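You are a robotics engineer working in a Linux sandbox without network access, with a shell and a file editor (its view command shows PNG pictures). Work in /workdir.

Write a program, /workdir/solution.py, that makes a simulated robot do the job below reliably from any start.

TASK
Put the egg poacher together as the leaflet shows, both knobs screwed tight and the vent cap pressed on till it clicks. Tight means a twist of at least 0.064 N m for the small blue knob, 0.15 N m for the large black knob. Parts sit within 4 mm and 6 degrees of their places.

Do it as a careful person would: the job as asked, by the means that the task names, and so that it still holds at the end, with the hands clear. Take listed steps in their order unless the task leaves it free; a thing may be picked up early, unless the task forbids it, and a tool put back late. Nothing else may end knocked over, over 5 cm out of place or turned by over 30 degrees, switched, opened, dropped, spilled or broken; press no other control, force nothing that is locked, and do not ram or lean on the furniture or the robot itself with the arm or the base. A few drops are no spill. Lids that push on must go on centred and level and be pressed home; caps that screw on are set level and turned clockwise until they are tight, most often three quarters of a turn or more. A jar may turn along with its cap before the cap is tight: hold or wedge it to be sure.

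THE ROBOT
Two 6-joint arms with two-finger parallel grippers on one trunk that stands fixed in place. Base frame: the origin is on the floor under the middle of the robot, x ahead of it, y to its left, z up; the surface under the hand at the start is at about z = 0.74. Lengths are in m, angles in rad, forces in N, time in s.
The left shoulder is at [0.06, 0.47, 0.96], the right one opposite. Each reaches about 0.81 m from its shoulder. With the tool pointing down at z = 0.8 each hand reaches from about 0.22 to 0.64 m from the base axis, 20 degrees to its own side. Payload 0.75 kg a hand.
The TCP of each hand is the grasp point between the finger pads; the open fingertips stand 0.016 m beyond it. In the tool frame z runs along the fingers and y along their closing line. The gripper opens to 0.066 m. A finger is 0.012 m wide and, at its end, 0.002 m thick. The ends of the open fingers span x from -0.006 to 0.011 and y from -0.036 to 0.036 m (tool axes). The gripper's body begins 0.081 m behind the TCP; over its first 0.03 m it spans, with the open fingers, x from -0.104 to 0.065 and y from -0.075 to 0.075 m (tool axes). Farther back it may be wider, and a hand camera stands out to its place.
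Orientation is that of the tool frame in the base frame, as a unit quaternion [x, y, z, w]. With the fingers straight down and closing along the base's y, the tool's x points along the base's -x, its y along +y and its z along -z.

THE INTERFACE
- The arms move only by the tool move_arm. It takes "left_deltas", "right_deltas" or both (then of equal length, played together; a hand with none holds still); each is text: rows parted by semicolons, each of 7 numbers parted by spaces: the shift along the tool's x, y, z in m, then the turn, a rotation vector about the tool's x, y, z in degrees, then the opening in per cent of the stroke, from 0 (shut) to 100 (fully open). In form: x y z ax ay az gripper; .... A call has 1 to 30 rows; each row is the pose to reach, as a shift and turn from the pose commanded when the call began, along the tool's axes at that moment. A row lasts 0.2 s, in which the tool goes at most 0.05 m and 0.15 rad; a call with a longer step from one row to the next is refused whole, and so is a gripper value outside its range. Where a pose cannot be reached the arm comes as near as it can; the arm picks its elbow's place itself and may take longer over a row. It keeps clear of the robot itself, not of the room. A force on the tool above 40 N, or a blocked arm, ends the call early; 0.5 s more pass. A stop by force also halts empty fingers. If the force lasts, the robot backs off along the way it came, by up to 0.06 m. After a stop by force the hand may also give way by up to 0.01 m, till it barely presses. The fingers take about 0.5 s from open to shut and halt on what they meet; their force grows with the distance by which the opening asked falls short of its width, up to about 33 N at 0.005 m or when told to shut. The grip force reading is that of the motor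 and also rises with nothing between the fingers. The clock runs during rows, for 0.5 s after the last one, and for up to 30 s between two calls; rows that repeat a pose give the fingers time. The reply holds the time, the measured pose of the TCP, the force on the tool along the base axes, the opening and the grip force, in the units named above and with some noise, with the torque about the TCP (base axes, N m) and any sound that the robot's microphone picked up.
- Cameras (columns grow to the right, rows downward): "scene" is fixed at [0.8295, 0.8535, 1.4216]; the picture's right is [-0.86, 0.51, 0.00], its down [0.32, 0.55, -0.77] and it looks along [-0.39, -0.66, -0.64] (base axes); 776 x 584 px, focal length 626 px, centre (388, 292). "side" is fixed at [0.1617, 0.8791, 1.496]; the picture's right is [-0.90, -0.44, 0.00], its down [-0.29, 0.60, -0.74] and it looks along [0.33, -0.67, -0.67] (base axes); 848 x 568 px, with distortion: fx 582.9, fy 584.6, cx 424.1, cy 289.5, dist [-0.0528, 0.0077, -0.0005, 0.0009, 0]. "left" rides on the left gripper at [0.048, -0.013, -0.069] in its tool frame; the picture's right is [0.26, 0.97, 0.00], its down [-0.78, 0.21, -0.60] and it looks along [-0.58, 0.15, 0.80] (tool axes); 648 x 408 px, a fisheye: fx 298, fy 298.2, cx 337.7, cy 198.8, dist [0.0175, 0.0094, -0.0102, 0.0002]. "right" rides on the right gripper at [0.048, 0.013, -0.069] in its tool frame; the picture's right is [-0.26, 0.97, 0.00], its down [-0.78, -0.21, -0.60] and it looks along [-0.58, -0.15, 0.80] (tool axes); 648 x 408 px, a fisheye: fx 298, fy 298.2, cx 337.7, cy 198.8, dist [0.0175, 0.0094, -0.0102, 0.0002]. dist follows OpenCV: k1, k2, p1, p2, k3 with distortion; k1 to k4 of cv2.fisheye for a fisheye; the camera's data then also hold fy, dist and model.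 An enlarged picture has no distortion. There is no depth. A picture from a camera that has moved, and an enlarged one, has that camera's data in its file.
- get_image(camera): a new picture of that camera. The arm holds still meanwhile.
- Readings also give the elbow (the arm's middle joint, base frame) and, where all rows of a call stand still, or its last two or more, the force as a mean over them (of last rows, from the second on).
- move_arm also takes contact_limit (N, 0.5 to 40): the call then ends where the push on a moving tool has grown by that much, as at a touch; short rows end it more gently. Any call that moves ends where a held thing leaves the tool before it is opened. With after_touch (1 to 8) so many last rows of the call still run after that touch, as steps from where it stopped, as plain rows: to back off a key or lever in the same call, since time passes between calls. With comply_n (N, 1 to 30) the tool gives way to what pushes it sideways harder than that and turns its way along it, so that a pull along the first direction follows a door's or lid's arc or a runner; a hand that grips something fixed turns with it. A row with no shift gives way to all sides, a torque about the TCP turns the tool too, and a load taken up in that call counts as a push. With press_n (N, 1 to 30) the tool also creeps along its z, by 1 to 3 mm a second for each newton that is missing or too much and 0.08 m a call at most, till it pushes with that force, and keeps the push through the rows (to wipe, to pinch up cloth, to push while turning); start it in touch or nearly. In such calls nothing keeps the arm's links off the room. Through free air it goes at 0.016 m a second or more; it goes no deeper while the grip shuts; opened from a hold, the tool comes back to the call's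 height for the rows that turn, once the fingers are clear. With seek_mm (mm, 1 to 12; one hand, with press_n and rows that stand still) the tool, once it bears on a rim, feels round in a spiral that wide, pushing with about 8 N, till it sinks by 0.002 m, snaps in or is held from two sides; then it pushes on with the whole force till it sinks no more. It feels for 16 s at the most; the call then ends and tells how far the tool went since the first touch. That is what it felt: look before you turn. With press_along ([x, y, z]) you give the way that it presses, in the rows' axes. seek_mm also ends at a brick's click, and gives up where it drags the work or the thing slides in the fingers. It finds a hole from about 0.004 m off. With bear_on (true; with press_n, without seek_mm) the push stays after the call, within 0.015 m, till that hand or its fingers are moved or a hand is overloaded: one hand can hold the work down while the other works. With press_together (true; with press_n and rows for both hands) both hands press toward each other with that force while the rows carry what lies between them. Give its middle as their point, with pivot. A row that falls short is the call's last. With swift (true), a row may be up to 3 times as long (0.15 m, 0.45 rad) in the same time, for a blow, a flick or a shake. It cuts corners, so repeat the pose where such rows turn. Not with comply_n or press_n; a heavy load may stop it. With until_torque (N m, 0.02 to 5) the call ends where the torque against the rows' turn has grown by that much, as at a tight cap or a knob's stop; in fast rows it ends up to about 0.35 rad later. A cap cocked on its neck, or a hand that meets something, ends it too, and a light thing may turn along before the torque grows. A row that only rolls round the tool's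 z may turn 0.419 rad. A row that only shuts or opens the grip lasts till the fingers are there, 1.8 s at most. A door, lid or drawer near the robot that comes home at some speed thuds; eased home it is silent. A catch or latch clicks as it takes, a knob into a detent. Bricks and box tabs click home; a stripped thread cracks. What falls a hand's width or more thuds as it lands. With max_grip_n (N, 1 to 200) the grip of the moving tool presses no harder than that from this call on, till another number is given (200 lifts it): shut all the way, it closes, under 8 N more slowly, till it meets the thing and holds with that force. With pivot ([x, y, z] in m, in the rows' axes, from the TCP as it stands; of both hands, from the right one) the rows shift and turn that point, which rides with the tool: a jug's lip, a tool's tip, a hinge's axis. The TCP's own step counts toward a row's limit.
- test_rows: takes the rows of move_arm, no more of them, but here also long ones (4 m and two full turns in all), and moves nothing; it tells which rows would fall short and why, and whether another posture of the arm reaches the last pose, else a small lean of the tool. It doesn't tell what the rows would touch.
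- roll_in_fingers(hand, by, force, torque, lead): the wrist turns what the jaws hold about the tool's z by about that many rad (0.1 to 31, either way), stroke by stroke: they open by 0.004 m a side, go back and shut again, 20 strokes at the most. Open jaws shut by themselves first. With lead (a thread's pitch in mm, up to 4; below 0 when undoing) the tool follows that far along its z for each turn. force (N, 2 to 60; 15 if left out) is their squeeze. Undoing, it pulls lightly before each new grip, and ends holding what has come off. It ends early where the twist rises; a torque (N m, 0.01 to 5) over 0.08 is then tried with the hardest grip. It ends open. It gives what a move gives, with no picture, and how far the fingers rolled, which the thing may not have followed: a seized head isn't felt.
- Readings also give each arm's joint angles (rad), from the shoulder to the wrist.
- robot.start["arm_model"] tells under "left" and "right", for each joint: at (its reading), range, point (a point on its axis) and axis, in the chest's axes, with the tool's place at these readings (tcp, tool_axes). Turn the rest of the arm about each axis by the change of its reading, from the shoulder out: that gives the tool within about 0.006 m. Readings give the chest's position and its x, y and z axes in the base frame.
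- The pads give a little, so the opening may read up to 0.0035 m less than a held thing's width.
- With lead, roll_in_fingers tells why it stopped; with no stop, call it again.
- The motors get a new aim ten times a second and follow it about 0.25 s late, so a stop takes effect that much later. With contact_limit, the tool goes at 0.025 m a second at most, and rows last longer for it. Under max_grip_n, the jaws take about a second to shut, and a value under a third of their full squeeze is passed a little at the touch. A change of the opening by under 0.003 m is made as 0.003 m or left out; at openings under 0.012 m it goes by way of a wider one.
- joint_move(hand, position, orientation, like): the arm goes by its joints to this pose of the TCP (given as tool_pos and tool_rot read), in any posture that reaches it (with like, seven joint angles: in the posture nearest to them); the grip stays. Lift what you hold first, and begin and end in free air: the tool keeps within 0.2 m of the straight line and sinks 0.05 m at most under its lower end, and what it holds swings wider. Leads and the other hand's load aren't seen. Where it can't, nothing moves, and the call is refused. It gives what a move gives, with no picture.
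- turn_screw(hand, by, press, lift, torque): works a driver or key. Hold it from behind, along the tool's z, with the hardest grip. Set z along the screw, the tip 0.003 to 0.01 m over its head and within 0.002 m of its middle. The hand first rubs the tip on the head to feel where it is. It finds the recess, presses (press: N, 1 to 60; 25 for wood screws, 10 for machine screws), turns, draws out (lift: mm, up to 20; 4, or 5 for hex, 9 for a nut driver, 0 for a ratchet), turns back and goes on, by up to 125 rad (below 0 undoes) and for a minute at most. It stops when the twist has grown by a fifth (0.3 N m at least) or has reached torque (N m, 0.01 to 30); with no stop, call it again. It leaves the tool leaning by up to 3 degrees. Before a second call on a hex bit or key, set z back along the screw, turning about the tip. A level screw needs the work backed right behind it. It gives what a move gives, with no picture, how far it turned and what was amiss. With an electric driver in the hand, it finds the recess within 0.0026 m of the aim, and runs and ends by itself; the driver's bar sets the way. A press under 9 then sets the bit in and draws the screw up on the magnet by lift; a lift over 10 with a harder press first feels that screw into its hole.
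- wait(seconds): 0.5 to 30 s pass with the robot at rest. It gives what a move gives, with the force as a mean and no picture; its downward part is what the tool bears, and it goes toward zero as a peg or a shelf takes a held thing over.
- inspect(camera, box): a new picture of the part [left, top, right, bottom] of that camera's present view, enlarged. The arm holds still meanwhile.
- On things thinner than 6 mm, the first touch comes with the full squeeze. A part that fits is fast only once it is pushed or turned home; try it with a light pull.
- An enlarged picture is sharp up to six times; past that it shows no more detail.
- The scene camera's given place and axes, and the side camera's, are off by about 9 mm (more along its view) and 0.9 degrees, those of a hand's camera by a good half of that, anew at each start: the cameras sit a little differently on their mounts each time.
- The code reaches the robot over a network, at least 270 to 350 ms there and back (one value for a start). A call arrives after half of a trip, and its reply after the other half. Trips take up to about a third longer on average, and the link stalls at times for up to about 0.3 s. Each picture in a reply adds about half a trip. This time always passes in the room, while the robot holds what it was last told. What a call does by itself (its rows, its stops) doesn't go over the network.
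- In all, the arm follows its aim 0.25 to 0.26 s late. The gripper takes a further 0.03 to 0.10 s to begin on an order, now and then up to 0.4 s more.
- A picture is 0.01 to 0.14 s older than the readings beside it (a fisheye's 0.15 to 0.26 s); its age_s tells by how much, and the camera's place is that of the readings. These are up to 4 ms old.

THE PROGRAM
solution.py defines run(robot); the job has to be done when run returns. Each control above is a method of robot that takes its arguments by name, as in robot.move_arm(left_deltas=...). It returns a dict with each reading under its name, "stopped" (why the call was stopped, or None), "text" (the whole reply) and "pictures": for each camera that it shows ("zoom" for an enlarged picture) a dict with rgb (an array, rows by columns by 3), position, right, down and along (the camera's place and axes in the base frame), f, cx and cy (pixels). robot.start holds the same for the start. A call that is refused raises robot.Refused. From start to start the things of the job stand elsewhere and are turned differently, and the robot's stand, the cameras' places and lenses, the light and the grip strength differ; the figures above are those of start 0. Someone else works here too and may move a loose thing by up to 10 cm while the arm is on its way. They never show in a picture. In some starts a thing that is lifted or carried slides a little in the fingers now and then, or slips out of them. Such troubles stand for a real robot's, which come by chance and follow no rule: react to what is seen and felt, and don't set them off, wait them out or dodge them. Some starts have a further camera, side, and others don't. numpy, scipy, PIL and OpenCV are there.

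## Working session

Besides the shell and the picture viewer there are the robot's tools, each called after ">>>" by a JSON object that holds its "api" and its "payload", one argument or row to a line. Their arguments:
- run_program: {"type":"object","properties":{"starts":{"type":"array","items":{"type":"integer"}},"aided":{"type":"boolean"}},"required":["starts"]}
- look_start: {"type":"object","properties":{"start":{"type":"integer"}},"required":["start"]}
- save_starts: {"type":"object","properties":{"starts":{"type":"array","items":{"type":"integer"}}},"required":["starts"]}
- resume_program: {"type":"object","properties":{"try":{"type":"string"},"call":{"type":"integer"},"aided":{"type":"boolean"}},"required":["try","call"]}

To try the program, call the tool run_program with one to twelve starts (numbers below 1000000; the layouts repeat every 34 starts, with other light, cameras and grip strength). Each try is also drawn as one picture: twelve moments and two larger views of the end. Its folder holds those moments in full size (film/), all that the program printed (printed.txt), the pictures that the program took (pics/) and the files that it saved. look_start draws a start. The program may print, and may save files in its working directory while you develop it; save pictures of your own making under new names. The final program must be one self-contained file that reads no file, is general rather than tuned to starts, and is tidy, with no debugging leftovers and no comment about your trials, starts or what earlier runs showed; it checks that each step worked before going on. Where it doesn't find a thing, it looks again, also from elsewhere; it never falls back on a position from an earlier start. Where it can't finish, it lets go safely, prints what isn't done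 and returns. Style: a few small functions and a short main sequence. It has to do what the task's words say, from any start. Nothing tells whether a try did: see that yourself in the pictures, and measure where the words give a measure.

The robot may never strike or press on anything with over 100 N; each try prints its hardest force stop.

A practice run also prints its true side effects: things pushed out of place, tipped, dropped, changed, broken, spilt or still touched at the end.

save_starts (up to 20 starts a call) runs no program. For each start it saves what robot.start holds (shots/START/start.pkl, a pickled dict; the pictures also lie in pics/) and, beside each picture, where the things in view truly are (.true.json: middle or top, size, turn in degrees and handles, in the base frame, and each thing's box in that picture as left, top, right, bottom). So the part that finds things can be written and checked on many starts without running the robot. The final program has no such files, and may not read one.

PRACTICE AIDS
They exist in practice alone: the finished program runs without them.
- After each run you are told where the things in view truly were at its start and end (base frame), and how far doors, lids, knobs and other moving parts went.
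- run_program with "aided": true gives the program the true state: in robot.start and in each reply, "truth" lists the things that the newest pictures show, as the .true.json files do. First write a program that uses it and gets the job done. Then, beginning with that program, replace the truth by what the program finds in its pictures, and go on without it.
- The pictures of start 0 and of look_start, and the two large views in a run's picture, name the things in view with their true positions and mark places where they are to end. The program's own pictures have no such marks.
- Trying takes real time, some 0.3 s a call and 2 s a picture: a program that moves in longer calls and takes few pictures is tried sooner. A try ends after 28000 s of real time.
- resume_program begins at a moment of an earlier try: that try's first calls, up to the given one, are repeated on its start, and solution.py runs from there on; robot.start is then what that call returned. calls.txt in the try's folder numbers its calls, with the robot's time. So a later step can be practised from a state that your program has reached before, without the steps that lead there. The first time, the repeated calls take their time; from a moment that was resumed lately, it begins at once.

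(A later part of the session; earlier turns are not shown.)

```bash
cd /workdir; cat src/a_head.py src/b_vision.py
```

```text
"""Assemble the egg poacher as its leaflet shows.

The pan is drawn to where both hands can work upright. Every part is found and
steered by the hand cameras, which calibrate the arms on the large round parts.
Lengths are in m, except in the part tables, which are in mm.
"""
from dataclasses import dataclass

import cv2
import numpy as np
from scipy.ndimage import gaussian_filter1d, maximum_filter1d
from scipy.spatial.transform import Rotation

MM, DEG = 0.001, np.pi / 180
TABLE = 0.74
AREA = np.array([[0.17, -0.85], [0.83, 0.85]])
UP = np.array([0.0, 0.0, 1.0])
DOWN = np.diag([-1.0, 1.0, -1.0])
STROKE = 0.066

METAL, DARK, BLACK, PALE = (1.6, 0, -1.0), (-0.33, -0.33, -0.33), (0.6, -0.3, -1.2), (0.1, 0.3, 0.7)
YELLOW, RED, BLUE, BOSS = (0.6, 0.2, -0.8), (0.9, -0.5, -0.4), (-1.3, 0, 1.3), (2, -2, 0)


@dataclass(frozen=True, eq=False)
class Part:
    """A round part: rings of (radius, height), a colour contrast that marks it, and details.

    Holes and discs are (x, y, radius, low, high, colour); lobes make an outline rough.
    """
    name: str
    rings: tuple
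    colour: tuple
    height: float
    count: int = 1
    holes: tuple = ()
    discs: tuple = ()
    period: float = 0
    rough: float = 0

    @property
    def radius(self):
        return max(r for r, _ in self.rings) * MM

    @property
    def waist(self):
        return np.mean([z for r, z in self.rings if r * MM == self.radius]) * MM


CUP_HOLES = tuple((56 * np.cos(a), 56 * np.sin(a), 32, 0, 2.5, METAL) for a in np.arange(45, 360, 90) * DEG)
LID_BOSSES = ((0, 0, 7, 54, 54, BOSS), (56, 0, 10, 48.5, 48.5, BOSS))
PAN = Part("pan", ((104, 62),), METAL, 62, period=360 * DEG)
CARRIER = Part("carrier", ((98, 1), (98, 2.5)), METAL, 22.5, holes=CUP_HOLES, period=90 * DEG)
LID = Part("lid", ((104, 10.5),), METAL, 62, discs=LID_BOSSES, period=360 * DEG)
CUP = Part("cup", ((17, 0), (25, 8), (35, 26), (35, 29)), YELLOW, 49, count=4,
           holes=((0, 0, 28.4, 29, 29, PALE),), period=360 * DEG)
COLLAR = Part("collar", ((25, 0), (25, 7.3), (24.3, 8)), BLACK, 8)
BLUE_KNOB = Part("blue knob", ((8.5, 0), (11.2, 7), (11.2, 18.7), (9.4, 21)), BLUE, 21)
BLACK_KNOB = Part("black knob", ((11, 0), (17.1, 14), (17.1, 26.5), (14.9, 29)), BLACK, 29)
CAP = Part("vent cap", ((8.6, 0.3), (8.6, 14.3), (6.4, 16.7)), RED, 17)
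LARGE = (PAN, CARRIER, LID)
SMALL = (CUP, COLLAR, BLUE_KNOB, BLACK_KNOB, CAP)


class Failure(Exception):
    """A step that could not be done."""


# ---------------------------------------------------------------- geometry

def rot(vector):
    return cv2.Rodrigues(np.asarray(vector, float))[0]


def rotvec(matrix):
    return Rotation.from_matrix(matrix).as_rotvec()


def frame(position, axes=np.eye(3)):
    pose = np.eye(4)
    pose[:3, :3], pose[:3, 3] = axes, position
    return pose


def upright(xy, z, yaw=0.0):
    return frame([xy[0], xy[1], z], rot(yaw * UP))


def lifted(pose, height):
    return frame(pose[:3, 3] + height * UP, pose[:3, :3])


def backed(pose, distance):
    return pose @ frame(-distance * UP)


def inverse(pose):
    return frame(-pose[:3, :3].T @ pose[:3, 3], pose[:3, :3].T)


def apply(pose, points):
    return points @ pose[:3, :3].T + pose[:3, 3]


def nudged(pose, twist):
    return frame(pose[:3, 3] + twist[:3], rot(twist[3:]) @ pose[:3, :3])


def twist_between(pose, goal):
    return np.r_[goal[:3, 3] - pose[:3, 3], rotvec(goal[:3, :3] @ pose[:3, :3].T)]


def shift_matrix(lever):
    """Maps a twist to the same motion about a point that lies `lever` away."""
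    matrix = np.eye(6)
    matrix[:3, 3:] = np.cross(lever, np.eye(3))
    return matrix


def heading(angle):
    return np.stack([np.cos(angle), np.sin(angle), 0 * angle], -1)


def bearing(vector):
    return np.arctan2(vector[1], vector[0])


def wrap(angle, period=2 * np.pi):
    return (angle + period / 2) % period - period / 2


def norm(vector):
    return np.linalg.norm(vector, axis=-1)


# ---------------------------------------------------------------- vision

YAWS = np.arange(0, 360, 3) * DEG


class View:
    """A hand-camera picture with its colours scaled so that the table is white."""

    def __init__(self, picture, white):
        self.lens = picture
        self.rgb = cv2.GaussianBlur(picture["rgb"].astype(np.float32), (0, 0), 0.8) / white
        self.free = (cv2.blur(picture["rgb"], (5, 5)).max(2) > 8).astype(np.uint8)
        self.free = cv2.erode(self.free, np.ones((7, 7)), borderValue=0)
        self.camera = np.eye(4)
        self.spread = np.zeros((6, 6))

    def pixels(self, points):
        lens, ray = self.lens, apply(inverse(self.camera), points)
        off_axis = np.hypot(ray[..., 0], ray[..., 1]) + 1e-12
        angle = np.minimum(np.arctan2(off_axis, ray[..., 2]), 1.5)
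        scale = angle * np.polyval([*lens["dist"][::-1], 1], angle ** 2) / off_axis
        return ray[..., :2] * scale[..., None] * [lens["f"], lens["fy"]] + [lens["cx"] - 0.5, lens["cy"] - 0.5]

    def sample(self, pixels, image=None):
        image = self.rgb if image is None else image
        return cv2.remap(image, pixels.astype(np.float32), None, cv2.INTER_LINEAR)

    def colours(self, points):
        """The colours at a table of points, and which of them show."""
        pixels = self.pixels(points)
        return self.sample(pixels), self.sample(pixels, self.free)

    def hide_part(self, part, pose):
        around = heading(np.arange(0, 360, 15) * DEG)
        rings = (*part.rings, (part.rings[-1][0], part.height))
        self.hide(apply(pose, np.vstack([r * around + z * UP for r, z in rings]) * MM))

    def hide(self, points, margin=5):
        """Ignore the part of the picture that the hull of these points covers."""
        hull = cv2.convexHull(self.pixels(points).round().astype(np.int32))
        cv2.fillConvexPoly(self.free, hull, 0)
        cv2.polylines(self.free, [hull], True, 0, 2 * margin)


def circle_edges(rings, colour, eye, count, centre=(0, 0), hole=False):
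    """Points, tangents and colours of the silhouette of stacked rings; the part lies to their left."""
    rings, centre = np.array(rings) * MM, np.r_[centre, 0] * MM
    out = heading(np.linspace(0, 2 * np.pi, count, endpoint=False))
    scale = eye[2] / (eye[2] - rings[:, 1])
    support = (rings[:, 0] + (out @ (centre - eye))[:, None]) * scale
    ring = rings[support.argmin(1) if hole else support.argmax(1)]
    points = centre + out * ring[:, :1] + UP * ring[:, 1:]
    return points, np.cross(UP, out) * (-1 if hole else 1), np.tile(colour, (count, 1))


def outline(part, view, pose, rings=True, details=True):
    """A part's edges as this view sees them, in the part's frame."""
    eye = apply(inverse(pose), view.camera[:3, 3])
    colour = DARK if part.colour is BLACK and pose[2, 3] > TABLE + 0.04 else part.colour
    edges = [circle_edges(part.rings, colour, eye, 120 if part in LARGE else 48)] * rings
    for x, y, r, low, high, colour in (part.holes + part.discs) * details:
        edges.append(circle_edges(((r, low), (r, high)), colour, eye, 28, (x, y), bool(part.holes)))
    return [np.vstack(column) for column in zip(*edges)]


def edge_profiles(view, edges, pose, reach, grain=1.0):
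    """Contrast across each edge point at offsets up to `reach` grains of so many px, and the offsets' Jacobian."""
    points, tangents = apply(pose, edges[0]), edges[1] @ pose[:3, :3].T
    at = view.pixels(points)
    along = view.pixels(points + 1e-5 * tangents) - at
    along /= norm(along)[:, None] + 1e-12
    normal = along[:, ::-1] * [-1, 1]
    slope = np.stack([((view.pixels(points + 1e-5 * axis) - at) * normal).sum(1) for axis in np.eye(3)], 1) / 1e-5
    jacobian = np.hstack([slope, np.cross(points - pose[:3, 3], slope)]) / grain
    line = at[:, None] + grain * np.arange(-reach - 1.5, reach + 1.6, 0.5)[:, None] * normal[:, None]
    rgb = np.mean([view.sample(line + grain * side * along[:, None]) for side in (-1.5, 0, 1.5)], 0)
    contrast = ((rgb[:, :-6] - rgb[:, 6:]) * edges[2][:, None]).sum(2)
    free = view.sample(line, view.free)[:, 3:-3] > 0
    return contrast * free, jacobian, free[:, 2 * reach]


def search_twist(contrast, jacobian, start, spread, rng):
    """The twist within the prior that puts the most edge points on a contrast."""
    reach = contrast.shape[1] // 2
    evidence = np.clip(contrast / 0.2, 0, 1)
    weight, rows = np.linalg.inv(spread), np.arange(len(jacobian))
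    scatter = np.linalg.inv(weight + jacobian.T @ jacobian / len(rows) * (4 / reach) ** 2)
    best = np.zeros(6)
    for blur in reach * np.array([0.2, 0.14, 0.1, 0.07, 0.05, 0.03, 0.02]):
        table = gaussian_filter1d(maximum_filter1d(evidence, int(blur) + 1), blur / 2 + 0.5)
        table[:, [0, -1]] = 0
        trials = best + rng.standard_normal((600, 6)) @ np.linalg.cholesky(scatter).T
        column = np.clip(np.rint(2 * trials @ jacobian.T) + reach, 0, 2 * reach).astype(int)
        score = table[rows, column].sum(1) - ((trials + start) @ weight * (trials + start)).sum(1) / 2
        elite = trials[np.argsort(score)[-20:]]
        best, scatter = elite[-8:].mean(0), np.cov(elite.T) + 0.15 * scatter
    return best


@dataclass
class Fit:
    """Where a part was seen, how surely, and the share of its outline that showed and matched."""
    pose: np.ndarray
    spread: np.ndarray
    shown: float
    match: float
    distance: float

    @property
    def xy(self):
        return self.pose[:2, 3]

    @property
    def yaw(self):
        return bearing(self.pose[:, 0])

    @property
    def quality(self):
        return self.match ** 2 * self.shown * 0.25 / max(self.distance, 0.25)


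def fit_edges(view, model, guess, spread, reach, rough=0.0):
    """Fit model(pose) -> edges, which are true within `rough`, to the picture from a guess with this covariance."""
    pose, rng = guess, np.random.default_rng(0)
    grain = max(1, rough * view.lens["f"] / norm(guess[:3, 3] - view.camera[:3, 3]))
    reach = max(4, int(reach / grain))
    while reach > 3:
        contrast, jacobian, _ = edge_profiles(view, model(pose), pose, reach, grain)
        pose = nudged(pose, search_twist(contrast, jacobian, twist_between(guess, pose), spread, rng))
        reach //= 3
    weight, offsets = np.linalg.inv(spread), np.arange(-3, 3.1, 0.5)
    for softness in (1.5, 1.0, 0.7, 0.6):
        contrast, jacobian, shown = edge_profiles(view, model(pose), pose, 3, grain)
        peak = contrast[:, 1:-1].argmax(1) + 1
        before, top, after = (contrast[np.arange(len(peak)), peak + k] for k in (-1, 0, 1))
        miss = offsets[peak] + (after - before) / (4 * (2 * top - before - after) + 1e-9)
        found = (top > 0.05) & (top >= after) & (top >= before) & (before * after > 0)
        miss = np.where(found, miss, 0)
        trust = found * np.clip(top / 0.15, 0, 1) / (1 + (miss / softness) ** 2) ** 2
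        normal = jacobian.T * trust @ jacobian + weight
        pull = jacobian.T @ (trust * miss) - weight @ twist_between(guess, pose)
        pose = nudged(pose, np.linalg.solve(normal, pull))
    match = (trust * shown).sum() / (shown.sum() + 1e-9)
    return Fit(pose, np.linalg.inv(normal), shown.mean(), match, norm(pose[:3, 3] - view.camera[:3, 3]))


def fit_part(view, part, guess, slack, details=True):
    """Fit a part that stands level within about `slack` of the guess."""
    shift = shift_matrix(guess[:3, 3] - view.camera[:3, 3])
    spread = shift @ view.spread @ shift.T + np.diag([slack, slack, MM, 0.004, 0.004, 0.1]) ** 2
    blur = 2.5 * np.sqrt(slack ** 2 + spread[2, 2] / 2) * view.lens["f"] / norm(guess[:3, 3] - view.camera[:3, 3])
    return fit_edges(view, lambda pose: outline(part, view, pose, True, details), guess, spread, min(blur, 30), part.rough * MM)


def likeness(part, rgb):
    """How much each colour looks like the part (0 to 1)."""
    red, green, blue = np.moveaxis(np.log(rgb + 0.03), -1, 0)
    warmth, tint, light = red - blue, green - (red + blue) / 2, rgb.mean(-1)
    metal = ((warmth + 0.02) / 0.08, (0.02 - tint) / 0.015)
    black = ((0.85 - light) / 0.3 + np.maximum(warmth, 0) / 0.2, (0.8 - abs(warmth)) / 0.3)
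    tests = {
        PAN: metal, CARRIER: metal, COLLAR: black, BLACK_KNOB: black,
        CUP: ((green - blue) / 0.5, (warmth - 0.3) / 0.5),
        CAP: ((red - green - 0.1) / 0.5, -tint / 0.15),
        BLUE_KNOB: ((-warmth - 0.2) / 0.25, (light - 0.15) / 0.1),
        LID: (tint / 0.02, (0.4 - abs(warmth)) / 0.1)}
    return np.clip(np.minimum(*tests[part]), 0, 1)


def candidates(view, part, box, height):
    """Places in the box that a ring of the part's contrast surrounds."""
    cell = min(part.radius / 4, 4 * MM)
    span = int(1.5 * part.radius / cell)
    axes = [np.arange(low - span * cell, high + (span + 1) * cell, cell) for low, high in box.T]
    grid = np.stack(np.broadcast_arrays(*np.ix_(*axes), height + part.waist), -1)
    pixels = view.pixels(grid)
    level = view.rgb @ np.float32(METAL) * 4 if part in LARGE else likeness(part, view.rgb)
    slope = np.array(np.gradient(cv2.GaussianBlur(view.sample(pixels, level), (0, 0), 0.8)))
    slope *= cv2.erode(view.sample(pixels, view.free), np.ones((3, 3))) / (np.hypot(*slope) + 0.12)
    offset = np.mgrid[-span:span + 1, -span:span + 1] * cell
    ring = np.exp(-((np.hypot(*offset) - part.radius) / (1.4 * cell)) ** 2)
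    score = sum(cv2.filter2D(slope[k], -1, -offset[k] / part.radius * ring / ring.sum()) for k in (0, 1))
    score, grid = score[span:-span, span:-span], grid[span:-span, span:-span]
    peaks = (score == cv2.dilate(score, np.ones((span, span)))) & (score > 0.12) & (norm(grid - view.camera[:3, 3]) < 0.6)
    return grid[peaks][np.argsort(-score[peaks])][:part.count + 2, :2]


def filling(view, part, pose):
    """How well the colours inside the outline suit the part."""
    shares = (0.2, 0.93) if part is CARRIER else (0.5, 0.7)
    points = np.multiply.outer(shares, heading(np.arange(0, 360, 15) * DEG)) * part.radius + UP * part.waist
    rgb, free = view.colours(apply(pose, points))
    return (likeness(part, rgb) * free).sum() / (free.sum() + 1)


def spun(points):
    """The points at each of the trial yaws."""
    return np.array([points @ rot(-yaw * UP) for yaw in YAWS])


def detail_votes(view, part, origin):
    """For each yaw, how well the part's holes or discs lie on contrasts."""
    points, tangents, colours = outline(part, view, frame(origin), rings=False)
    edges = np.vstack(spun(points)), np.vstack(spun(tangents)), np.tile(colours, (len(YAWS), 1))
    contrast, _, shown = edge_profiles(view, edges, frame(origin), 2)
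    evidence = np.where(shown, np.clip(contrast.max(1) / 0.2, 0, 1) - 0.3, 0).reshape(len(YAWS), -1)
    return (evidence - np.median(evidence, 0)).mean(1) * 2


def handle_votes(view, origin):
    """For each yaw, how much the picture shows a grey bar, less blue than its sides, where the pan's handle would be."""
    axis = origin + spun(np.array([[x, 0, 40] for x in range(130, 240, 8)]) * MM)
    across = np.cross(heading(YAWS)[:, None], view.camera[:3, 3] - axis)
    across /= norm(across)[..., None]
    rgb, free = map(np.array, zip(*(view.colours(axis + offset * MM * across) for offset in (-5, 5, -19, 19))))
    blueness = np.log(rgb + 0.05) @ [-0.9, 0.3, 0.7]
    ridge = np.clip((blueness[2:] - blueness[:2]).min(0) / 0.08, -0.5, 1) - 0.25
    return (np.where(likeness(CUP, rgb[:2]).max(0) < 0.2, ridge, -0.5) * free.min(0)).mean(1)


def tab_votes(view, origin):
    """For each yaw, how well the picture suits a cup's tab there: steps at its sides, yellow beyond the flange."""
    eye = view.camera[:3, 3] - origin

    def on_flange(spots):
        local = spun(np.array(spots) * MM)
        return eye + (local - eye) * (eye[2] - 29 * MM) / (eye[2] - local[..., 2:])

    profile = [(31.5, z) for z in range(30, 47, 4)] + [(30.5, 48), (32.5, 48)]
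    sides = on_flange([[x, y, z] for y in (-9, 9) for x, z in profile])
    turn = max(norm(eye) / 6.3, 0.048) * UP
    (one, one_free), (other, other_free) = (view.colours(origin + sides @ rot(side * turn)) for side in (-1, 1))
    steps = np.clip(norm(one - other) / (0.075 * norm(one + other) + 0.02), 0, 1) - 0.25
    face = on_flange([[31.5, y, z] for y in np.arange(-7.5, 8, 2.5) for z in (39, 44, 48)])
    rgb, free = view.colours(origin + face)
    yellow = (norm(face[..., :2]) > 36.5 * MM) * (likeness(CUP, rgb) - 0.5)
    return (steps * one_free * other_free).mean(1) + (yellow * free).mean(1)


def yaw_votes(view, part, origin):
    if part in (CARRIER, LID):
        return detail_votes(view, part, origin)
    return tab_votes(view, origin) if part is CUP else handle_votes(view, origin)


def elected(votes):
    """The yaw that the votes point to."""
    smooth = gaussian_filter1d(votes, 1.5, mode="wrap")
    near = abs(wrap(YAWS - YAWS[smooth.argmax()])) < 20 * DEG
    floor = 0.6 * smooth.max() + 0.4 * smooth[near].min()
    return bearing(near * np.maximum(smooth - floor, 0) @ heading(YAWS))


def find(view, part, box=AREA, height=TABLE, bare=True):
    """Well-matching fits of the part standing inside the box, best first. A bare part shows its own colour."""
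    fits = []
    for xy in candidates(view, part, box, height):
        if bare and filling(view, part, upright(xy, height)) < 0.3:
            continue
        fit = fit_part(view, part, upright(xy, height), 8 * MM if part in LARGE else 4 * MM, part in SMALL)
        if part in (CARRIER, LID):
            yaw = elected(detail_votes(view, part, fit.pose[:3, 3]))
            fit = fit_part(view, part, upright(fit.xy, height, yaw), 3 * MM)
        fresh = all(norm(fit.xy - other.xy) > part.radius for other in fits)
        if fresh and fit.match > 0.25 and fit.shown > 0.45 and (not bare or filling(view, part, fit.pose) > 0.35):
            fits.append(fit)
    return sorted(fits, key=lambda fit: -fit.match)


def find_large(view):
    """The pan, carrier and lid as far as this view shows them clearly."""
    found = {}
    fits = [(part, fit) for part in LARGE for fit in find(view, part)[:1] if fit.match > 0.4]
    for part, fit in sorted(fits, key=lambda pair: -pair[1].match):
        if all(norm(fit.xy - other.xy) > 0.16 for other in found.values()):
            found[part] = fit
    return found


def bare_table(view, points):
    """Which of these points show the table's own colour."""
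    rgb, free = view.colours(points)
    red, green, blue = np.moveaxis(np.log(rgb + 0.03), -1, 0)
    return (abs(red - blue + 0.04) < 0.15) & (abs(green - (red + blue) / 2) < 0.04) & (green > -0.7) & (free > 0)


def finger_corners(opening, side, length):
    """A finger's cross-section at this distance behind its tip, in the tool frame."""
    tip = np.array([[-1.4, 0, 15.8], [8.4, 0, 15.8], [8.4, 1.9, 15.8], [-1.4, 1.9, 15.8]]) * MM
    taper = np.array([[-0.35, 0.093, -1], [0.2, 0.093, -1], [0.203, 0.425, -1], [-0.2, 0.425, -1]])
    return (tip + length * taper + [0, opening / 2, 0]) * [1, side, 1]


def finger_edges(opening):
    """The fingers' silhouette as the hand camera sees it."""
    points, tangents = [], []
    for side in (-1, 1):
        tip, root = finger_corners(opening, side, 0), finger_corners(opening, side, 0.03)
        for start, end, count in ((root[0], tip[0], 14), (tip[0], tip[1], 8), (tip[2], root[2], 14)):
            points.append(np.linspace(start, end, count + 4)[2:-2])
            tangents.append(np.tile(side * (start - end) / norm(end - start), (count, 1)))
    return np.vstack(points), np.vstack(tangents), np.tile(DARK, (len(np.vstack(points)), 1))
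```

```bash
cd /workdir; cat src/c_arm.py src/d_bench.py
```

```text
# ---------------------------------------------------------------- arms

JOINTS = [0, 1, 3, 4, 5, 6]
ROLL = 2.85
STIFFNESS = np.array([250, 250, 250, 100, 145, 25])
ERROR_SIZE = np.array([15, 25, 35, 50, 50, 40, 0.7, 0.3, 0.5, 6, 6, 6, 2, 2, 3]) * 1e-3


class Arm:
    """One arm with its hand camera.

    `error` holds what the readings don't tell: six joint offsets, the camera's
    offset on its mount and a shift of the base. Poses are true poses throughout.
    """

    def __init__(self, robot, name):
        self.robot, self.name, start = robot, name, robot.start
        model, picture = start["arm_model"][name], start["pictures"][name]
        self.zero, self.limits = np.array(model["at"])[JOINTS], np.array(model["range"])[JOINTS]
        self.pivots = np.array(model["point"])[JOINTS] + start["chest position"]
        self.axes = np.array(model["axis"])[JOINTS]
        self.axes /= norm(self.axes)[:, None]
        self.shoulder = self.pivots[1]
        self.rest = frame(np.add(model["tcp"], start["chest position"]), rot(rotvec(np.transpose(model["tool_axes"]))))
        self.stated_mount = self.mount = inverse(self.rest) @ camera_pose(picture)
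        self.q, self.command, self.sag = self.zero.copy(), self.zero.copy(), np.zeros(6)
        self.reading, self.asked = start, STROKE
        self.load, self.held = None, np.eye(4)
        self.clockwise = np.eye(6)[5] * np.sign(self.axes[5] @ self.rest[:3, 2])
        self.white = table_colour(picture["rgb"])
        self.error, self.sightings, self.landmarks, self.mount_match = np.zeros(15), [], {}, 0
        at_tool = np.c_[self.chain(self.q)[1][:3], np.zeros((3, 9))] / (6 * MM)
        self.prior = np.diag(ERROR_SIZE ** -2.0) + at_tool.T @ at_tool
        self.error_spread = np.linalg.inv(self.prior)
        self.calibrate_mount(picture)

    def read(self, key):
        return np.array(self.reading[f"{self.name}_{key}"])

    # -- kinematics

    def chain(self, q):
        """The tool pose and its Jacobian at these joint angles."""
        motion, axes, pivots = np.eye(4), [], []
        for axis, pivot, angle in zip(self.axes, self.pivots, q - self.zero):
            axes.append(motion[:3, :3] @ axis)
            pivots.append(apply(motion, pivot))
            turn = rot(axis * angle)
            motion = motion @ frame(pivot - turn @ pivot, turn)
        pose = motion @ self.rest
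        return pose, np.hstack([np.cross(axes, pose[:3, 3] - pivots), axes]).T

    def true_chain(self, q):
        pose, jacobian = self.chain(q + self.error[:6])
        pose[:3, 3] += self.error[12:]
        return pose, jacobian

    @property
    def tool(self):
        return self.true_chain(self.q)[0]

    def play(self, q):
        """How far each joint's command can go to and fro before friction lets the joint follow."""
        reach = norm(self.chain(q)[0][:2, 3] - self.shoulder[:2])
        return np.array([4, 82 * reach, 14, 5, 8, 5]) * 1e-3

    def solve(self, goal, q=None, spare=0.2):
        """Joint angles for a tool pose, or None where it is out of reach with so much bend to spare."""
        if norm(backed(goal, 0.2)[:3, 3] - self.shoulder) > 0.62:
            return None
        if q is None:
            swing = -bearing(goal[:3, 3] - self.shoulder)
            q = np.array([swing, 0.7, 1.3, 0, 1.1, wrap(swing + bearing(-goal[:3, 0]))])
        for _ in range(20):
            pose, jacobian = self.true_chain(q)
            miss = twist_between(pose, goal)
            if abs(miss).max() < 1e-5:
                q = np.r_[q[:5], np.clip(wrap(q[5]), -3, 3)]
                inside = (q > self.limits[:, 0] + 0.03) & (q < self.limits[:, 1] - 0.03)
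                return q if inside.all() and q[2] > 0.1 + spare and q[4] > 0.05 + spare / 2 else None
            step = np.linalg.solve(jacobian.T @ jacobian + 1e-7 * np.eye(6), jacobian.T @ miss)
            q = q + step * min(1, 0.4 / abs(step).max())
        return None

    def solve_all(self, goals):
        """Joint angles for all these poses, or None unless there is room for corrections at each."""
        joints = []
        for goal in goals:
            joints.append(self.solve(goal))
            if joints[-1] is None or abs(joints[-1][5]) > ROLL:
                return None
        return np.array(joints)

    def must_solve(self, goal, q=None):
        q = self.solve(goal, q, spare=0)
        if q is None:
            raise Failure(f"a pose is out of the {self.name} arm's reach")
        return q

    def leaning(self, point, yaw, lean):
        """The tool pose at a point: camera looking toward `yaw`, fingers leaning away from the shoulder."""
        across = np.cross(heading(bearing(point - self.shoulder)), UP)
        return frame(point, rot(across * lean) @ rot(yaw * UP) @ DOWN)

    def reaching(self, point, yaw):
        """The most upright reachable pose at a point."""
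        for lean in np.arange(0, 55, 3) * DEG:
            pose = self.leaning(point, yaw, lean)
            if self.solve(pose) is not None:
                return pose
        raise Failure(f"a place is out of the {self.name} arm's reach")

    # -- motion

    def send(self, commands, opening=None, **options):
        """Play joint commands as rows and take in the reply."""
        self.asked = self.asked if opening is None else opening
        origin = inverse(self.chain(self.command)[0])
        poses = [origin @ self.chain(command)[0] for command in commands]
        rows = [np.r_[pose[:3, 3], rotvec(pose[:3, :3]) / DEG, 100 * self.asked / STROKE] for pose in poses]
        steps = np.array([twist_between(a, b) for a, b in zip([np.eye(4)] + poses, poses)])
        if norm(steps[:, :3]).max() > 0.048 or norm(steps[:, 3:]).max() > 0.145:
            options["swift"] = True
        options[f"{self.name}_deltas"] = ";".join(" ".join(f"{value:.5f}" for value in row) for row in rows)
        try:
            reply = self.robot.move_arm(**options)
        except self.robot.Refused as refusal:
            raise Failure(f"a move was refused ({refusal})") from refusal
        self.command = commands[-1].copy()
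        self.take_in(reply)

    def take_in(self, reply):
        self.reading = reply
        q = self.read("joint angles")[JOINTS]
        pose, jacobian = self.chain(q)
        gain = np.linalg.solve(jacobian[:3] @ jacobian[:3].T + 0.03 * np.eye(3), jacobian[:3]).T
        self.q = q + gain @ (self.read("tool_pos") - pose[:3, 3])
        if reply["stopped"] or "out of reach" in reply["text"]:
            self.command = self.q.copy()

    def follow(self, path, opening=None, free=True):
        """Run a joint path, leading each joint by its play; in free air, learn the sag from the result."""
        for first in range(0, len(path), 30):
            rows = path[first:first + 30]
            half, before, commands = self.play(rows[-1]) / 2, self.q, []
            lead = np.clip(self.command - self.q - self.sag, -half, half)
            for previous, q in zip([self.q] + rows, rows):
                lead = np.where(abs(q - previous) > 3e-4, np.sign(q - previous) * half, lead)
                commands.append(q + self.sag + lead)
            self.send(commands, opening)
            if self.reading["stopped"]:
                raise Failure(f"the {self.name} arm was stopped: {self.reading['stopped']}")
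            if free:
                lag = self.command - self.q
                sliding = (abs(self.q - before) > 2e-3) & (abs(lead) >= half)
                self.sag = np.where(sliding, lag - lead, np.clip(self.sag, lag - half, lag + half))

    def move(self, *goals, opening=None, speed=1.0):
        """Go through these tool poses in straight lines, more gently with a load."""
        shift, turn = np.multiply((0.032, 0.09) if self.load else (0.045, 0.25), speed)
        path = [self.q]
        for goal in goals:
            start, end = path[-1], self.must_solve(goal)
            origin, jacobian = self.true_chain(start)
            swing = max(abs(end - start).max(), norm(jacobian[3:] @ (end - start)))
            size = max(norm(goal[:3, 3] - origin[:3, 3]) / shift, swing / turn)
            for t in np.linspace(0, 1, int(size + 2.5) + 1)[1:]:
                share = t * t * (2.5 - 1.5 * t) if size > 2 else t * (2 - t)
                q = start + share * (end - start)
                on_line = frame(origin[:3, 3] + share * (goal[:3, 3] - origin[:3, 3]), self.true_chain(q)[0][:3, :3])
                exact = self.solve(on_line, q)
                path.append(q if exact is None else exact)
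        self.follow(path[1:], opening)

    def raised(self, pose, height):
        """The pose lifted to this height, and drawn in toward the shoulder if need be."""
        pose = lifted(pose, max(0, height - pose[2, 3]))
        inward = -heading(bearing(pose[:3, 3] - self.shoulder))
        for distance in np.cumsum(np.arange(30)) * MM:
            drawn = frame(pose[:3, 3] + distance * inward, pose[:3, :3])
            if self.solve(drawn) is not None:
                return drawn
        return pose

    def travel(self, goal, height=TABLE + 0.17, opening=None):
        """Go to a pose by way of a safe height."""
        far = norm(goal[:2, 3] - self.tool[:2, 3]) > 0.01
        ends = [self.raised(pose, height) for pose in (self.tool, goal) if far and pose[2, 3] < height - 0.01]
        self.move(*ends, goal, opening=opening)

    def trim(self, goal, free=True):
        """A short, exact move that leaves elbow and forearm still where they are nearly right."""
        q = self.must_solve(goal, self.q)
        still = [j for j in (2, 3) if abs(q[j] - self.q[j]) < 0.016]
        q[still] = self.q[still]
        pose, jacobian = self.true_chain(q)
        q[[0, 1, 4, 5]] += np.linalg.solve(jacobian[[0, 1, 2, 5]][:, [0, 1, 4, 5]], twist_between(pose, goal)[[0, 1, 2, 5]])
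        self.follow([self.q + share * (q - self.q) for share in (0.6, 0.9, 1, 1)], free=free)

    def settle(self, goal, tolerance=MM):
        for _ in range(4):
            miss = twist_between(self.tool, goal)
            if norm(miss[:3] * [1, 1, 0.5]) < tolerance and norm(miss[3:]) < 1.5 * DEG:
                break
            self.trim(goal)

    def grip(self, opening):
        self.send([self.command], opening)
        return float(self.read("opening"))

    def glide(self, change, rows, **options):
        """Change the joint command evenly; True if it ran without a stop."""
        self.send([self.command + change * share for share in np.linspace(0, 1, rows + 1)[1:]], **options)
        return not self.reading["stopped"]

    def bear(self, newtons):
        """Make the soft arm press straight down with about this force; with none, its joints rest where they are."""
        push = self.true_chain(self.q)[1][2] * -newtons / STIFFNESS
        push[1] += np.sign(push[1]) * self.play(self.q)[1] / 2
        self.glide(self.q + self.sag + push - self.command, 2 + int(newtons / 5))

    def stir(self, width):
        """Feel round in a widening spiral, by waist and wrist alone, and come back to its middle."""
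        spiral = heading(np.linspace(0, 7 * np.pi, 29))[:, :2] * np.linspace(0.4 * width, width, 29)[:, None]
        changes = np.zeros((30, 6))
        changes[:29, [0, 4]] = np.linalg.solve(self.true_chain(self.q)[1][:2, [0, 4]], spiral.T).T
        self.send(self.command + changes + np.sign(np.diff(changes, axis=0, prepend=0)) * self.play(self.q) / 2)

    # -- camera and calibration

    def camera(self, q):
        """The true camera pose and its Jacobian with respect to `error`."""
        tool, jacobian = self.true_chain(q)
        pose = tool @ nudged(np.eye(4), self.error[6:12]) @ self.mount
        at_tool = np.hstack([jacobian, np.kron(np.eye(2), tool[:3, :3]), np.eye(6, 3)])
        return pose, shift_matrix(pose[:3, 3] - tool[:3, 3]) @ at_tool

    def look(self):
        picture = self.robot.get_image(camera=self.name)["pictures"][self.name]
        if self.mount_match < 0.7 and not self.load:
            self.calibrate_mount(picture)
        return self.view_of(picture)

    def view_of(self, picture):
        pose, jacobian = self.chain(self.q)
        self.q = self.q + np.linalg.solve(jacobian, twist_between(pose, camera_pose(picture) @ inverse(self.stated_mount)))
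        view = View(picture, self.white)
        view.q, view.opening = self.q, float(self.read("opening"))
        self.place_view(view)
        for side in (-1, 1):
            corners = [finger_corners(view.opening, side, length) for length in (*np.arange(0, 0.09, 0.01), 0.11)]
            view.hide(apply(self.tool, np.vstack(corners)), 3)
        return view

    def place_view(self, view):
        view.camera, jacobian = self.camera(view.q)
        view.spread = jacobian @ self.error_spread @ jacobian.T + np.diag([MM] * 3 + [0.004] * 3) ** 2

    def calibrate_mount(self, picture):
        """Find the camera's true place on the hand from the fingers' silhouette."""
        guess = inverse(self.stated_mount)
        shift = shift_matrix(guess[:3, 3])
        spread = shift @ np.diag([3.5 * MM, 3.5 * MM, 7 * MM, 0.008, 0.008, 0.008]) ** 2 @ shift.T
        edges = finger_edges(float(self.read("opening")))
        fit = fit_edges(View(picture, self.white), lambda _: edges, guess, spread, 45)
        if fit.match > self.mount_match:
            self.mount, self.mount_match = inverse(fit.pose), fit.match

    def note(self, view, fit, landmark, height):
        """Keep the sighting of a level part at a known height."""
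        spread = fit.spread[:5, :5] * 4 + np.diag([1.2 * MM, 1.2 * MM, 0.8 * MM, 0.004, 0.004]) ** 2
        self.sightings.append((view.q, inverse(view.camera) @ fit.pose, np.linalg.inv(spread), landmark, height))

    def calibrate(self):
        """Estimate `error` anew from all the sightings."""
        places = {}
        for _ in range(6):
            terms = []
            for q, seen, weight, mark, z in self.sightings:
                camera, jacobian = self.camera(q)
                pose = camera @ seen
                miss = np.r_[pose[:3, 3] - [*places.setdefault(mark, pose[:2, 3]), z], np.cross(UP, pose[:3, 2])[:2]]
                terms.append((mark, miss, (shift_matrix(pose[:3, 3] - camera[:3, 3]) @ jacobian)[:5], weight))
            marks = list(places)
            normal = np.eye(15 + 2 * len(marks))
            normal[:15, :15] = self.prior
            pull = np.r_[-self.prior @ self.error, np.zeros(2 * len(marks))]
            for mark, miss, jacobian, weight in terms:
                full = np.c_[jacobian, -np.kron([other == mark for other in marks], np.eye(5, 2))]
                weight = weight / (1 + miss @ weight @ miss / 15)
                normal += full.T @ weight @ full
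                pull -= full.T @ weight @ miss
            step = np.linalg.solve(normal, pull)
            self.error = self.error + step[:15]
            places = {mark: places[mark] + shift for mark, shift in zip(marks, step[15:].reshape(-1, 2))}
        self.error_spread, self.landmarks = np.linalg.inv(normal)[:15, :15], places


def camera_pose(picture):
    return frame(picture["position"], rot(rotvec(np.transpose([picture[key] for key in ("right", "down", "along")]))))


def table_colour(rgb):
    colours = cv2.blur(rgb, (5, 5))[::4, ::4].reshape(-1, 3).astype(np.float32) + 1
    warmth = np.log(colours[:, 0] / colours[:, 2])
    bluish = (warmth < np.percentile(warmth, 25)) & (colours[:, 1] > 60)
    near = abs(warmth - np.median(warmth[bluish]) - 0.02) < 0.07
    return np.median(colours[near & (colours[:, 1] > 60)], 0)


# ---------------------------------------------------------------- the things on the table

SURVEY = ((0.33, 0.36, 0), (0.28, 0.10, 0), (0.44, 0.15, -20), (0.50, 0.30, -70),
          (0.54, 0.30, 20), (0.45, 0.35, 90), (0.52, 0.50, 20))
PARKING = (0.33, 0.45, 0)


@dataclass(eq=False)
class Thing:
    """A part as last seen. `moves` counts its moves, for it is a landmark only while it stays put."""
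    part: Part
    pose: np.ndarray
    level: float = TABLE
    votes: np.ndarray = 0.0
    moves: int = 0
    fitted: bool = False

    @property
    def xy(self):
        return self.pose[:2, 3]

    @property
    def yaw(self):
        return bearing(self.pose[:, 0])

    @property
    def landmark(self):
        return self.part.name, self.moves

    @property
    def footprint(self):
        """Upright cylinders (x, y, radius, top) that enclose it."""
        top = self.level + self.part.height * MM
        handle = [[*apply(self.pose, np.array([r * MM, 0, 0]))[:2], 0.016, top] for r in range(115, 240, 15)]
        return np.array([[*self.xy, self.part.radius, top]] + handle * (self.part is PAN))

    def moved_to(self, xy, level, yaw):
        """Expect it at a new place, and turned about like this."""
        self.pose, self.level, self.moves = upright(xy, level, yaw), level, self.moves + 1
        self.votes = 0.02 * np.cos(YAWS - yaw) ** 15 - 0.25 * (abs(wrap(YAWS - yaw)) > 30 * DEG)

    def vote(self, view):
        """Let a view have its say on which way the thing is turned."""
        if self.part.period:
            nearness = min(1, 0.25 / norm(self.pose[:3, 3] - view.camera[:3, 3]))
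            self.votes = self.votes + yaw_votes(view, self.part, self.pose[:3, 3]) * nearness ** 2
            if self.votes.max() > 0.06:
                self.pose = upright(self.xy, self.pose[2, 3], elected(self.votes))

    def update(self, view, fit):
        self.pose = upright(fit.xy, fit.pose[2, 3], self.yaw)
        self.vote(view)
        if self.part is CARRIER and abs(wrap(fit.yaw - self.yaw, CARRIER.period)) < 3 * DEG:
            self.pose = upright(fit.xy, fit.pose[2, 3], fit.yaw)


def gap(cylinders, others):
    """The least free distance between two sets of footprints."""
    return (norm(cylinders[:, None, :2] - others[:, :2]) - cylinders[:, 2:3] - others[:, 2]).min()


def swept(cylinders, shift):
    """The footprints that these pass through on a straight shift."""
    return np.vstack([cylinders + np.r_[share * shift, 0, 0] for share in np.linspace(0, 1, 21)])


class Bench:
    """Both arms and all the parts."""

    def __init__(self, robot):
        self.left, self.right = self.arms = Arm(robot, "left"), Arm(robot, "right")
        self.things, self.busy = [], None
        self.places, self.room, self.reserved = np.zeros((0, 2)), np.zeros(0), np.zeros((0, 4))

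    def __getitem__(self, part):
        return next(thing for thing in self.things if thing.part is part)

    @property
    def stack(self):
        return [thing for thing in self.things if thing.fitted]

    def footprints(self, *spared):
        return np.vstack([thing.footprint for thing in self.things if thing not in spared])

    def use(self, arm):
        """Park the other arm, so that this one has the table to itself."""
        if self.busy not in (None, arm):
            self.busy.travel(overlook(self.busy, *PARKING), opening=STROKE)
        self.busy = arm
        return arm


def overlook(arm, x, y, yaw):
    side = np.sign(arm.shoulder[1])
    return frame([x, side * y, TABLE + 0.26], rot(side * yaw * DEG * UP) @ rot([0, 10 * DEG, 0]) @ DOWN)


def sweep(bench, arm, turn):
    """Pictures of this arm's half of the table."""
    views = []
    for x, y, yaw in SURVEY:
        bench.use(arm).travel(overlook(arm, x, y, yaw + turn), opening=STROKE)
        views.append(arm.look())
    return views


def calibrate_on(arm, views):
    for _ in range(2):
        arm.sightings = []
        for view in views:
            for part, fit in find_large(view).items():
                arm.note(view, fit, (part.name, 0), TABLE)
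        arm.calibrate()
        for view in views:
            arm.place_view(view)


def identify(views, parts, known=()):
    """Things for these parts, at the places that most views agree on and that nothing else claims."""
    claims, things = [], []
    for part in set(parts):
        seen = [(view, fit) for view in views for fit in find(view, part)]
        for _, first in seen:
            near = [(view, fit) for view, fit in seen if norm(fit.xy - first.xy) < 0.025]
            claims.append((sum(fit.quality for _, fit in near), part, near))
    for _, part, near in sorted(claims, key=lambda claim: -claim[0]):
        thing = Thing(part, np.eye(4))
        for view, fit in sorted(near, key=lambda pair: pair[1].quality):
            thing.update(view, fit)
        wanted = sum(other.part is part for other in things) < parts.count(part)
        if wanted and all(gap(thing.footprint[:1], other.footprint) > -0.02 for other in (*known, *things)):
            things.append(thing)
    return things


def map_table(views, things):
    """Places on the table and how far each lies from its edge or from anything unknown."""
    grid = np.stack(np.broadcast_arrays(*np.ix_(*(np.arange(*span, 0.01) for span in AREA.T)), TABLE), -1)
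    table = sum(bare_table(view, grid) for view in views) > 0
    for x, y, radius, _ in np.vstack([thing.footprint for thing in things]):
        table |= norm(grid[..., :2] - [x, y]) < radius + 0.02
    table = cv2.morphologyEx(np.pad(table.astype(np.uint8), 3), cv2.MORPH_CLOSE, np.ones((3, 3)))
    room = cv2.distanceTransform(table, cv2.DIST_L2, 5)[3:-3, 3:-3] * 0.01
    return grid[..., :2].reshape(-1, 2), room.ravel()


def survey(bench):
    """Calibrate both arms and find every part, looking from new stations until none is missing."""
    parts = [part for part in LARGE + SMALL for _ in range(part.count)]
    views = {arm: [] for arm in bench.arms}
    for turn in (0, 30, -30):
        for arm in bench.arms:
            views[arm] += sweep(bench, arm, turn)
            calibrate_on(arm, views[arm])
        bench.things = identify(sum(views.values(), []), parts)
        if len(bench.things) == len(parts):
            bench.places, bench.room = map_table(sum(views.values(), []), bench.things)
            return
    raise Failure("not all the parts are in sight")


def sight(bench, arm, thing, view, slack):
    """Update a thing from a view in which it stands within `slack` of where it was; False if it doesn't show."""
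    part = thing.part
    if slack < 0.01:
        fits = [fit_part(view, part, upright(thing.xy, thing.level, thing.yaw), slack)]
        fits = [fit for fit in fits if fit.match > 0.2 and fit.shown > 0.15]
    else:
        alike = [other.xy for other in bench.things
                 if other is not thing and other.part.colour is part.colour and not (other.fitted and thing.fitted)]
        fits = find(view, part, thing.xy + np.array([[-slack], [slack]]), thing.level, bare=not thing.fitted)
        fits = [fit for fit in fits if all(norm(fit.xy - xy) > max(part.radius, 0.025) for xy in alike)]
    if not fits:
        return False
    fit = max(fits, key=lambda fit: fit.match - norm(fit.xy - thing.xy))
    if norm(fit.xy - thing.xy) > 0.02:
        thing.moved_to(fit.xy, thing.level, thing.yaw)
    if part in LARGE and fit.match > 0.4:
        seen = inverse(view.camera) @ fit.pose
        arm.note(view, fit, thing.landmark, thing.level)
        arm.calibrate()
        arm.place_view(view)
        fit.pose = view.camera @ seen
    thing.update(view, fit)
    return True


def must_see(bench, arm, thing, view, slack):
    yaw = thing.yaw
    if not sight(bench, arm, thing, view, slack) or abs(wrap(thing.yaw - yaw, thing.part.period or 1e-9)) > 25 * DEG:
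        raise Failure(f"the {thing.part.name} is not as it was")


def shift_stack(bench, shift, spared=None):
    for thing in bench.stack:
        if thing is not spared:
            thing.pose = frame(thing.pose[:3, 3] + np.r_[shift, 0], thing.pose[:3, :3])


def sight_stack(bench, arm, view, slack):
    """Update all that is fitted from the pan's rim, or from the lid's once that covers it; False if it doesn't show."""
    top = bench[LID] if bench[LID].fitted else bench[PAN]
    before = top.xy
    seen = sight(bench, arm, top, view, slack)
    shift_stack(bench, top.xy - before, spared=top)
    return seen


def inspect_stack(bench, arm, turn=0):
    """Find the pan anew from above, looking along its handle or swung round by `turn` degrees."""
    pan = bench[PAN]
    yaw = pan.yaw + turn * DEG
    point = np.r_[pan.xy, TABLE + 0.23] - 0.05 * heading(yaw)
    bench.use(arm).travel(arm.raised(arm.reaching(point, yaw), 0), TABLE + 0.21, STROKE)
    view = arm.look()
    if not (sight_stack(bench, arm, view, 6 * MM) or sight_stack(bench, arm, view, 0.13)):
        raise Failure("the pan is not where it was")
    if bench[LID].fitted:
        pan.vote(view)
    return view


def look_at(bench, arm, thing, turn):
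    """A view of a thing from above, with the camera swung round it by `turn` degrees."""
    yaw = bearing(thing.pose[:3, 3] - arm.shoulder) + turn * DEG
    point = np.r_[thing.xy, thing.level + (0.17 if thing.part in LARGE else 0.13)] - 0.02 * heading(yaw)
    bench.use(arm).travel(arm.raised(arm.leaning(point, yaw, 0), 0), max(point[2], TABLE + 0.17), STROKE)
    return arm.look()


def search(bench, thing):
    """Find a loose thing anew: from three sides near where it was, then all over the table."""
    arm = min(bench.arms, key=lambda arm: norm(thing.xy - arm.shoulder[:2]))
    if sum(sight(bench, arm, thing, look_at(bench, arm, thing, turn), 0.13) for turn in (0, 70, -70)):
        return
    views = [view for arm in bench.arms for view in sweep(bench, arm, 15)]
    found = identify(views, [thing.part], [other for other in bench.things if other is not thing])
    if not found:
        raise Failure(f"the {thing.part.name} is nowhere in sight")
    thing.moved_to(found[0].xy, TABLE, found[0].yaw)
```

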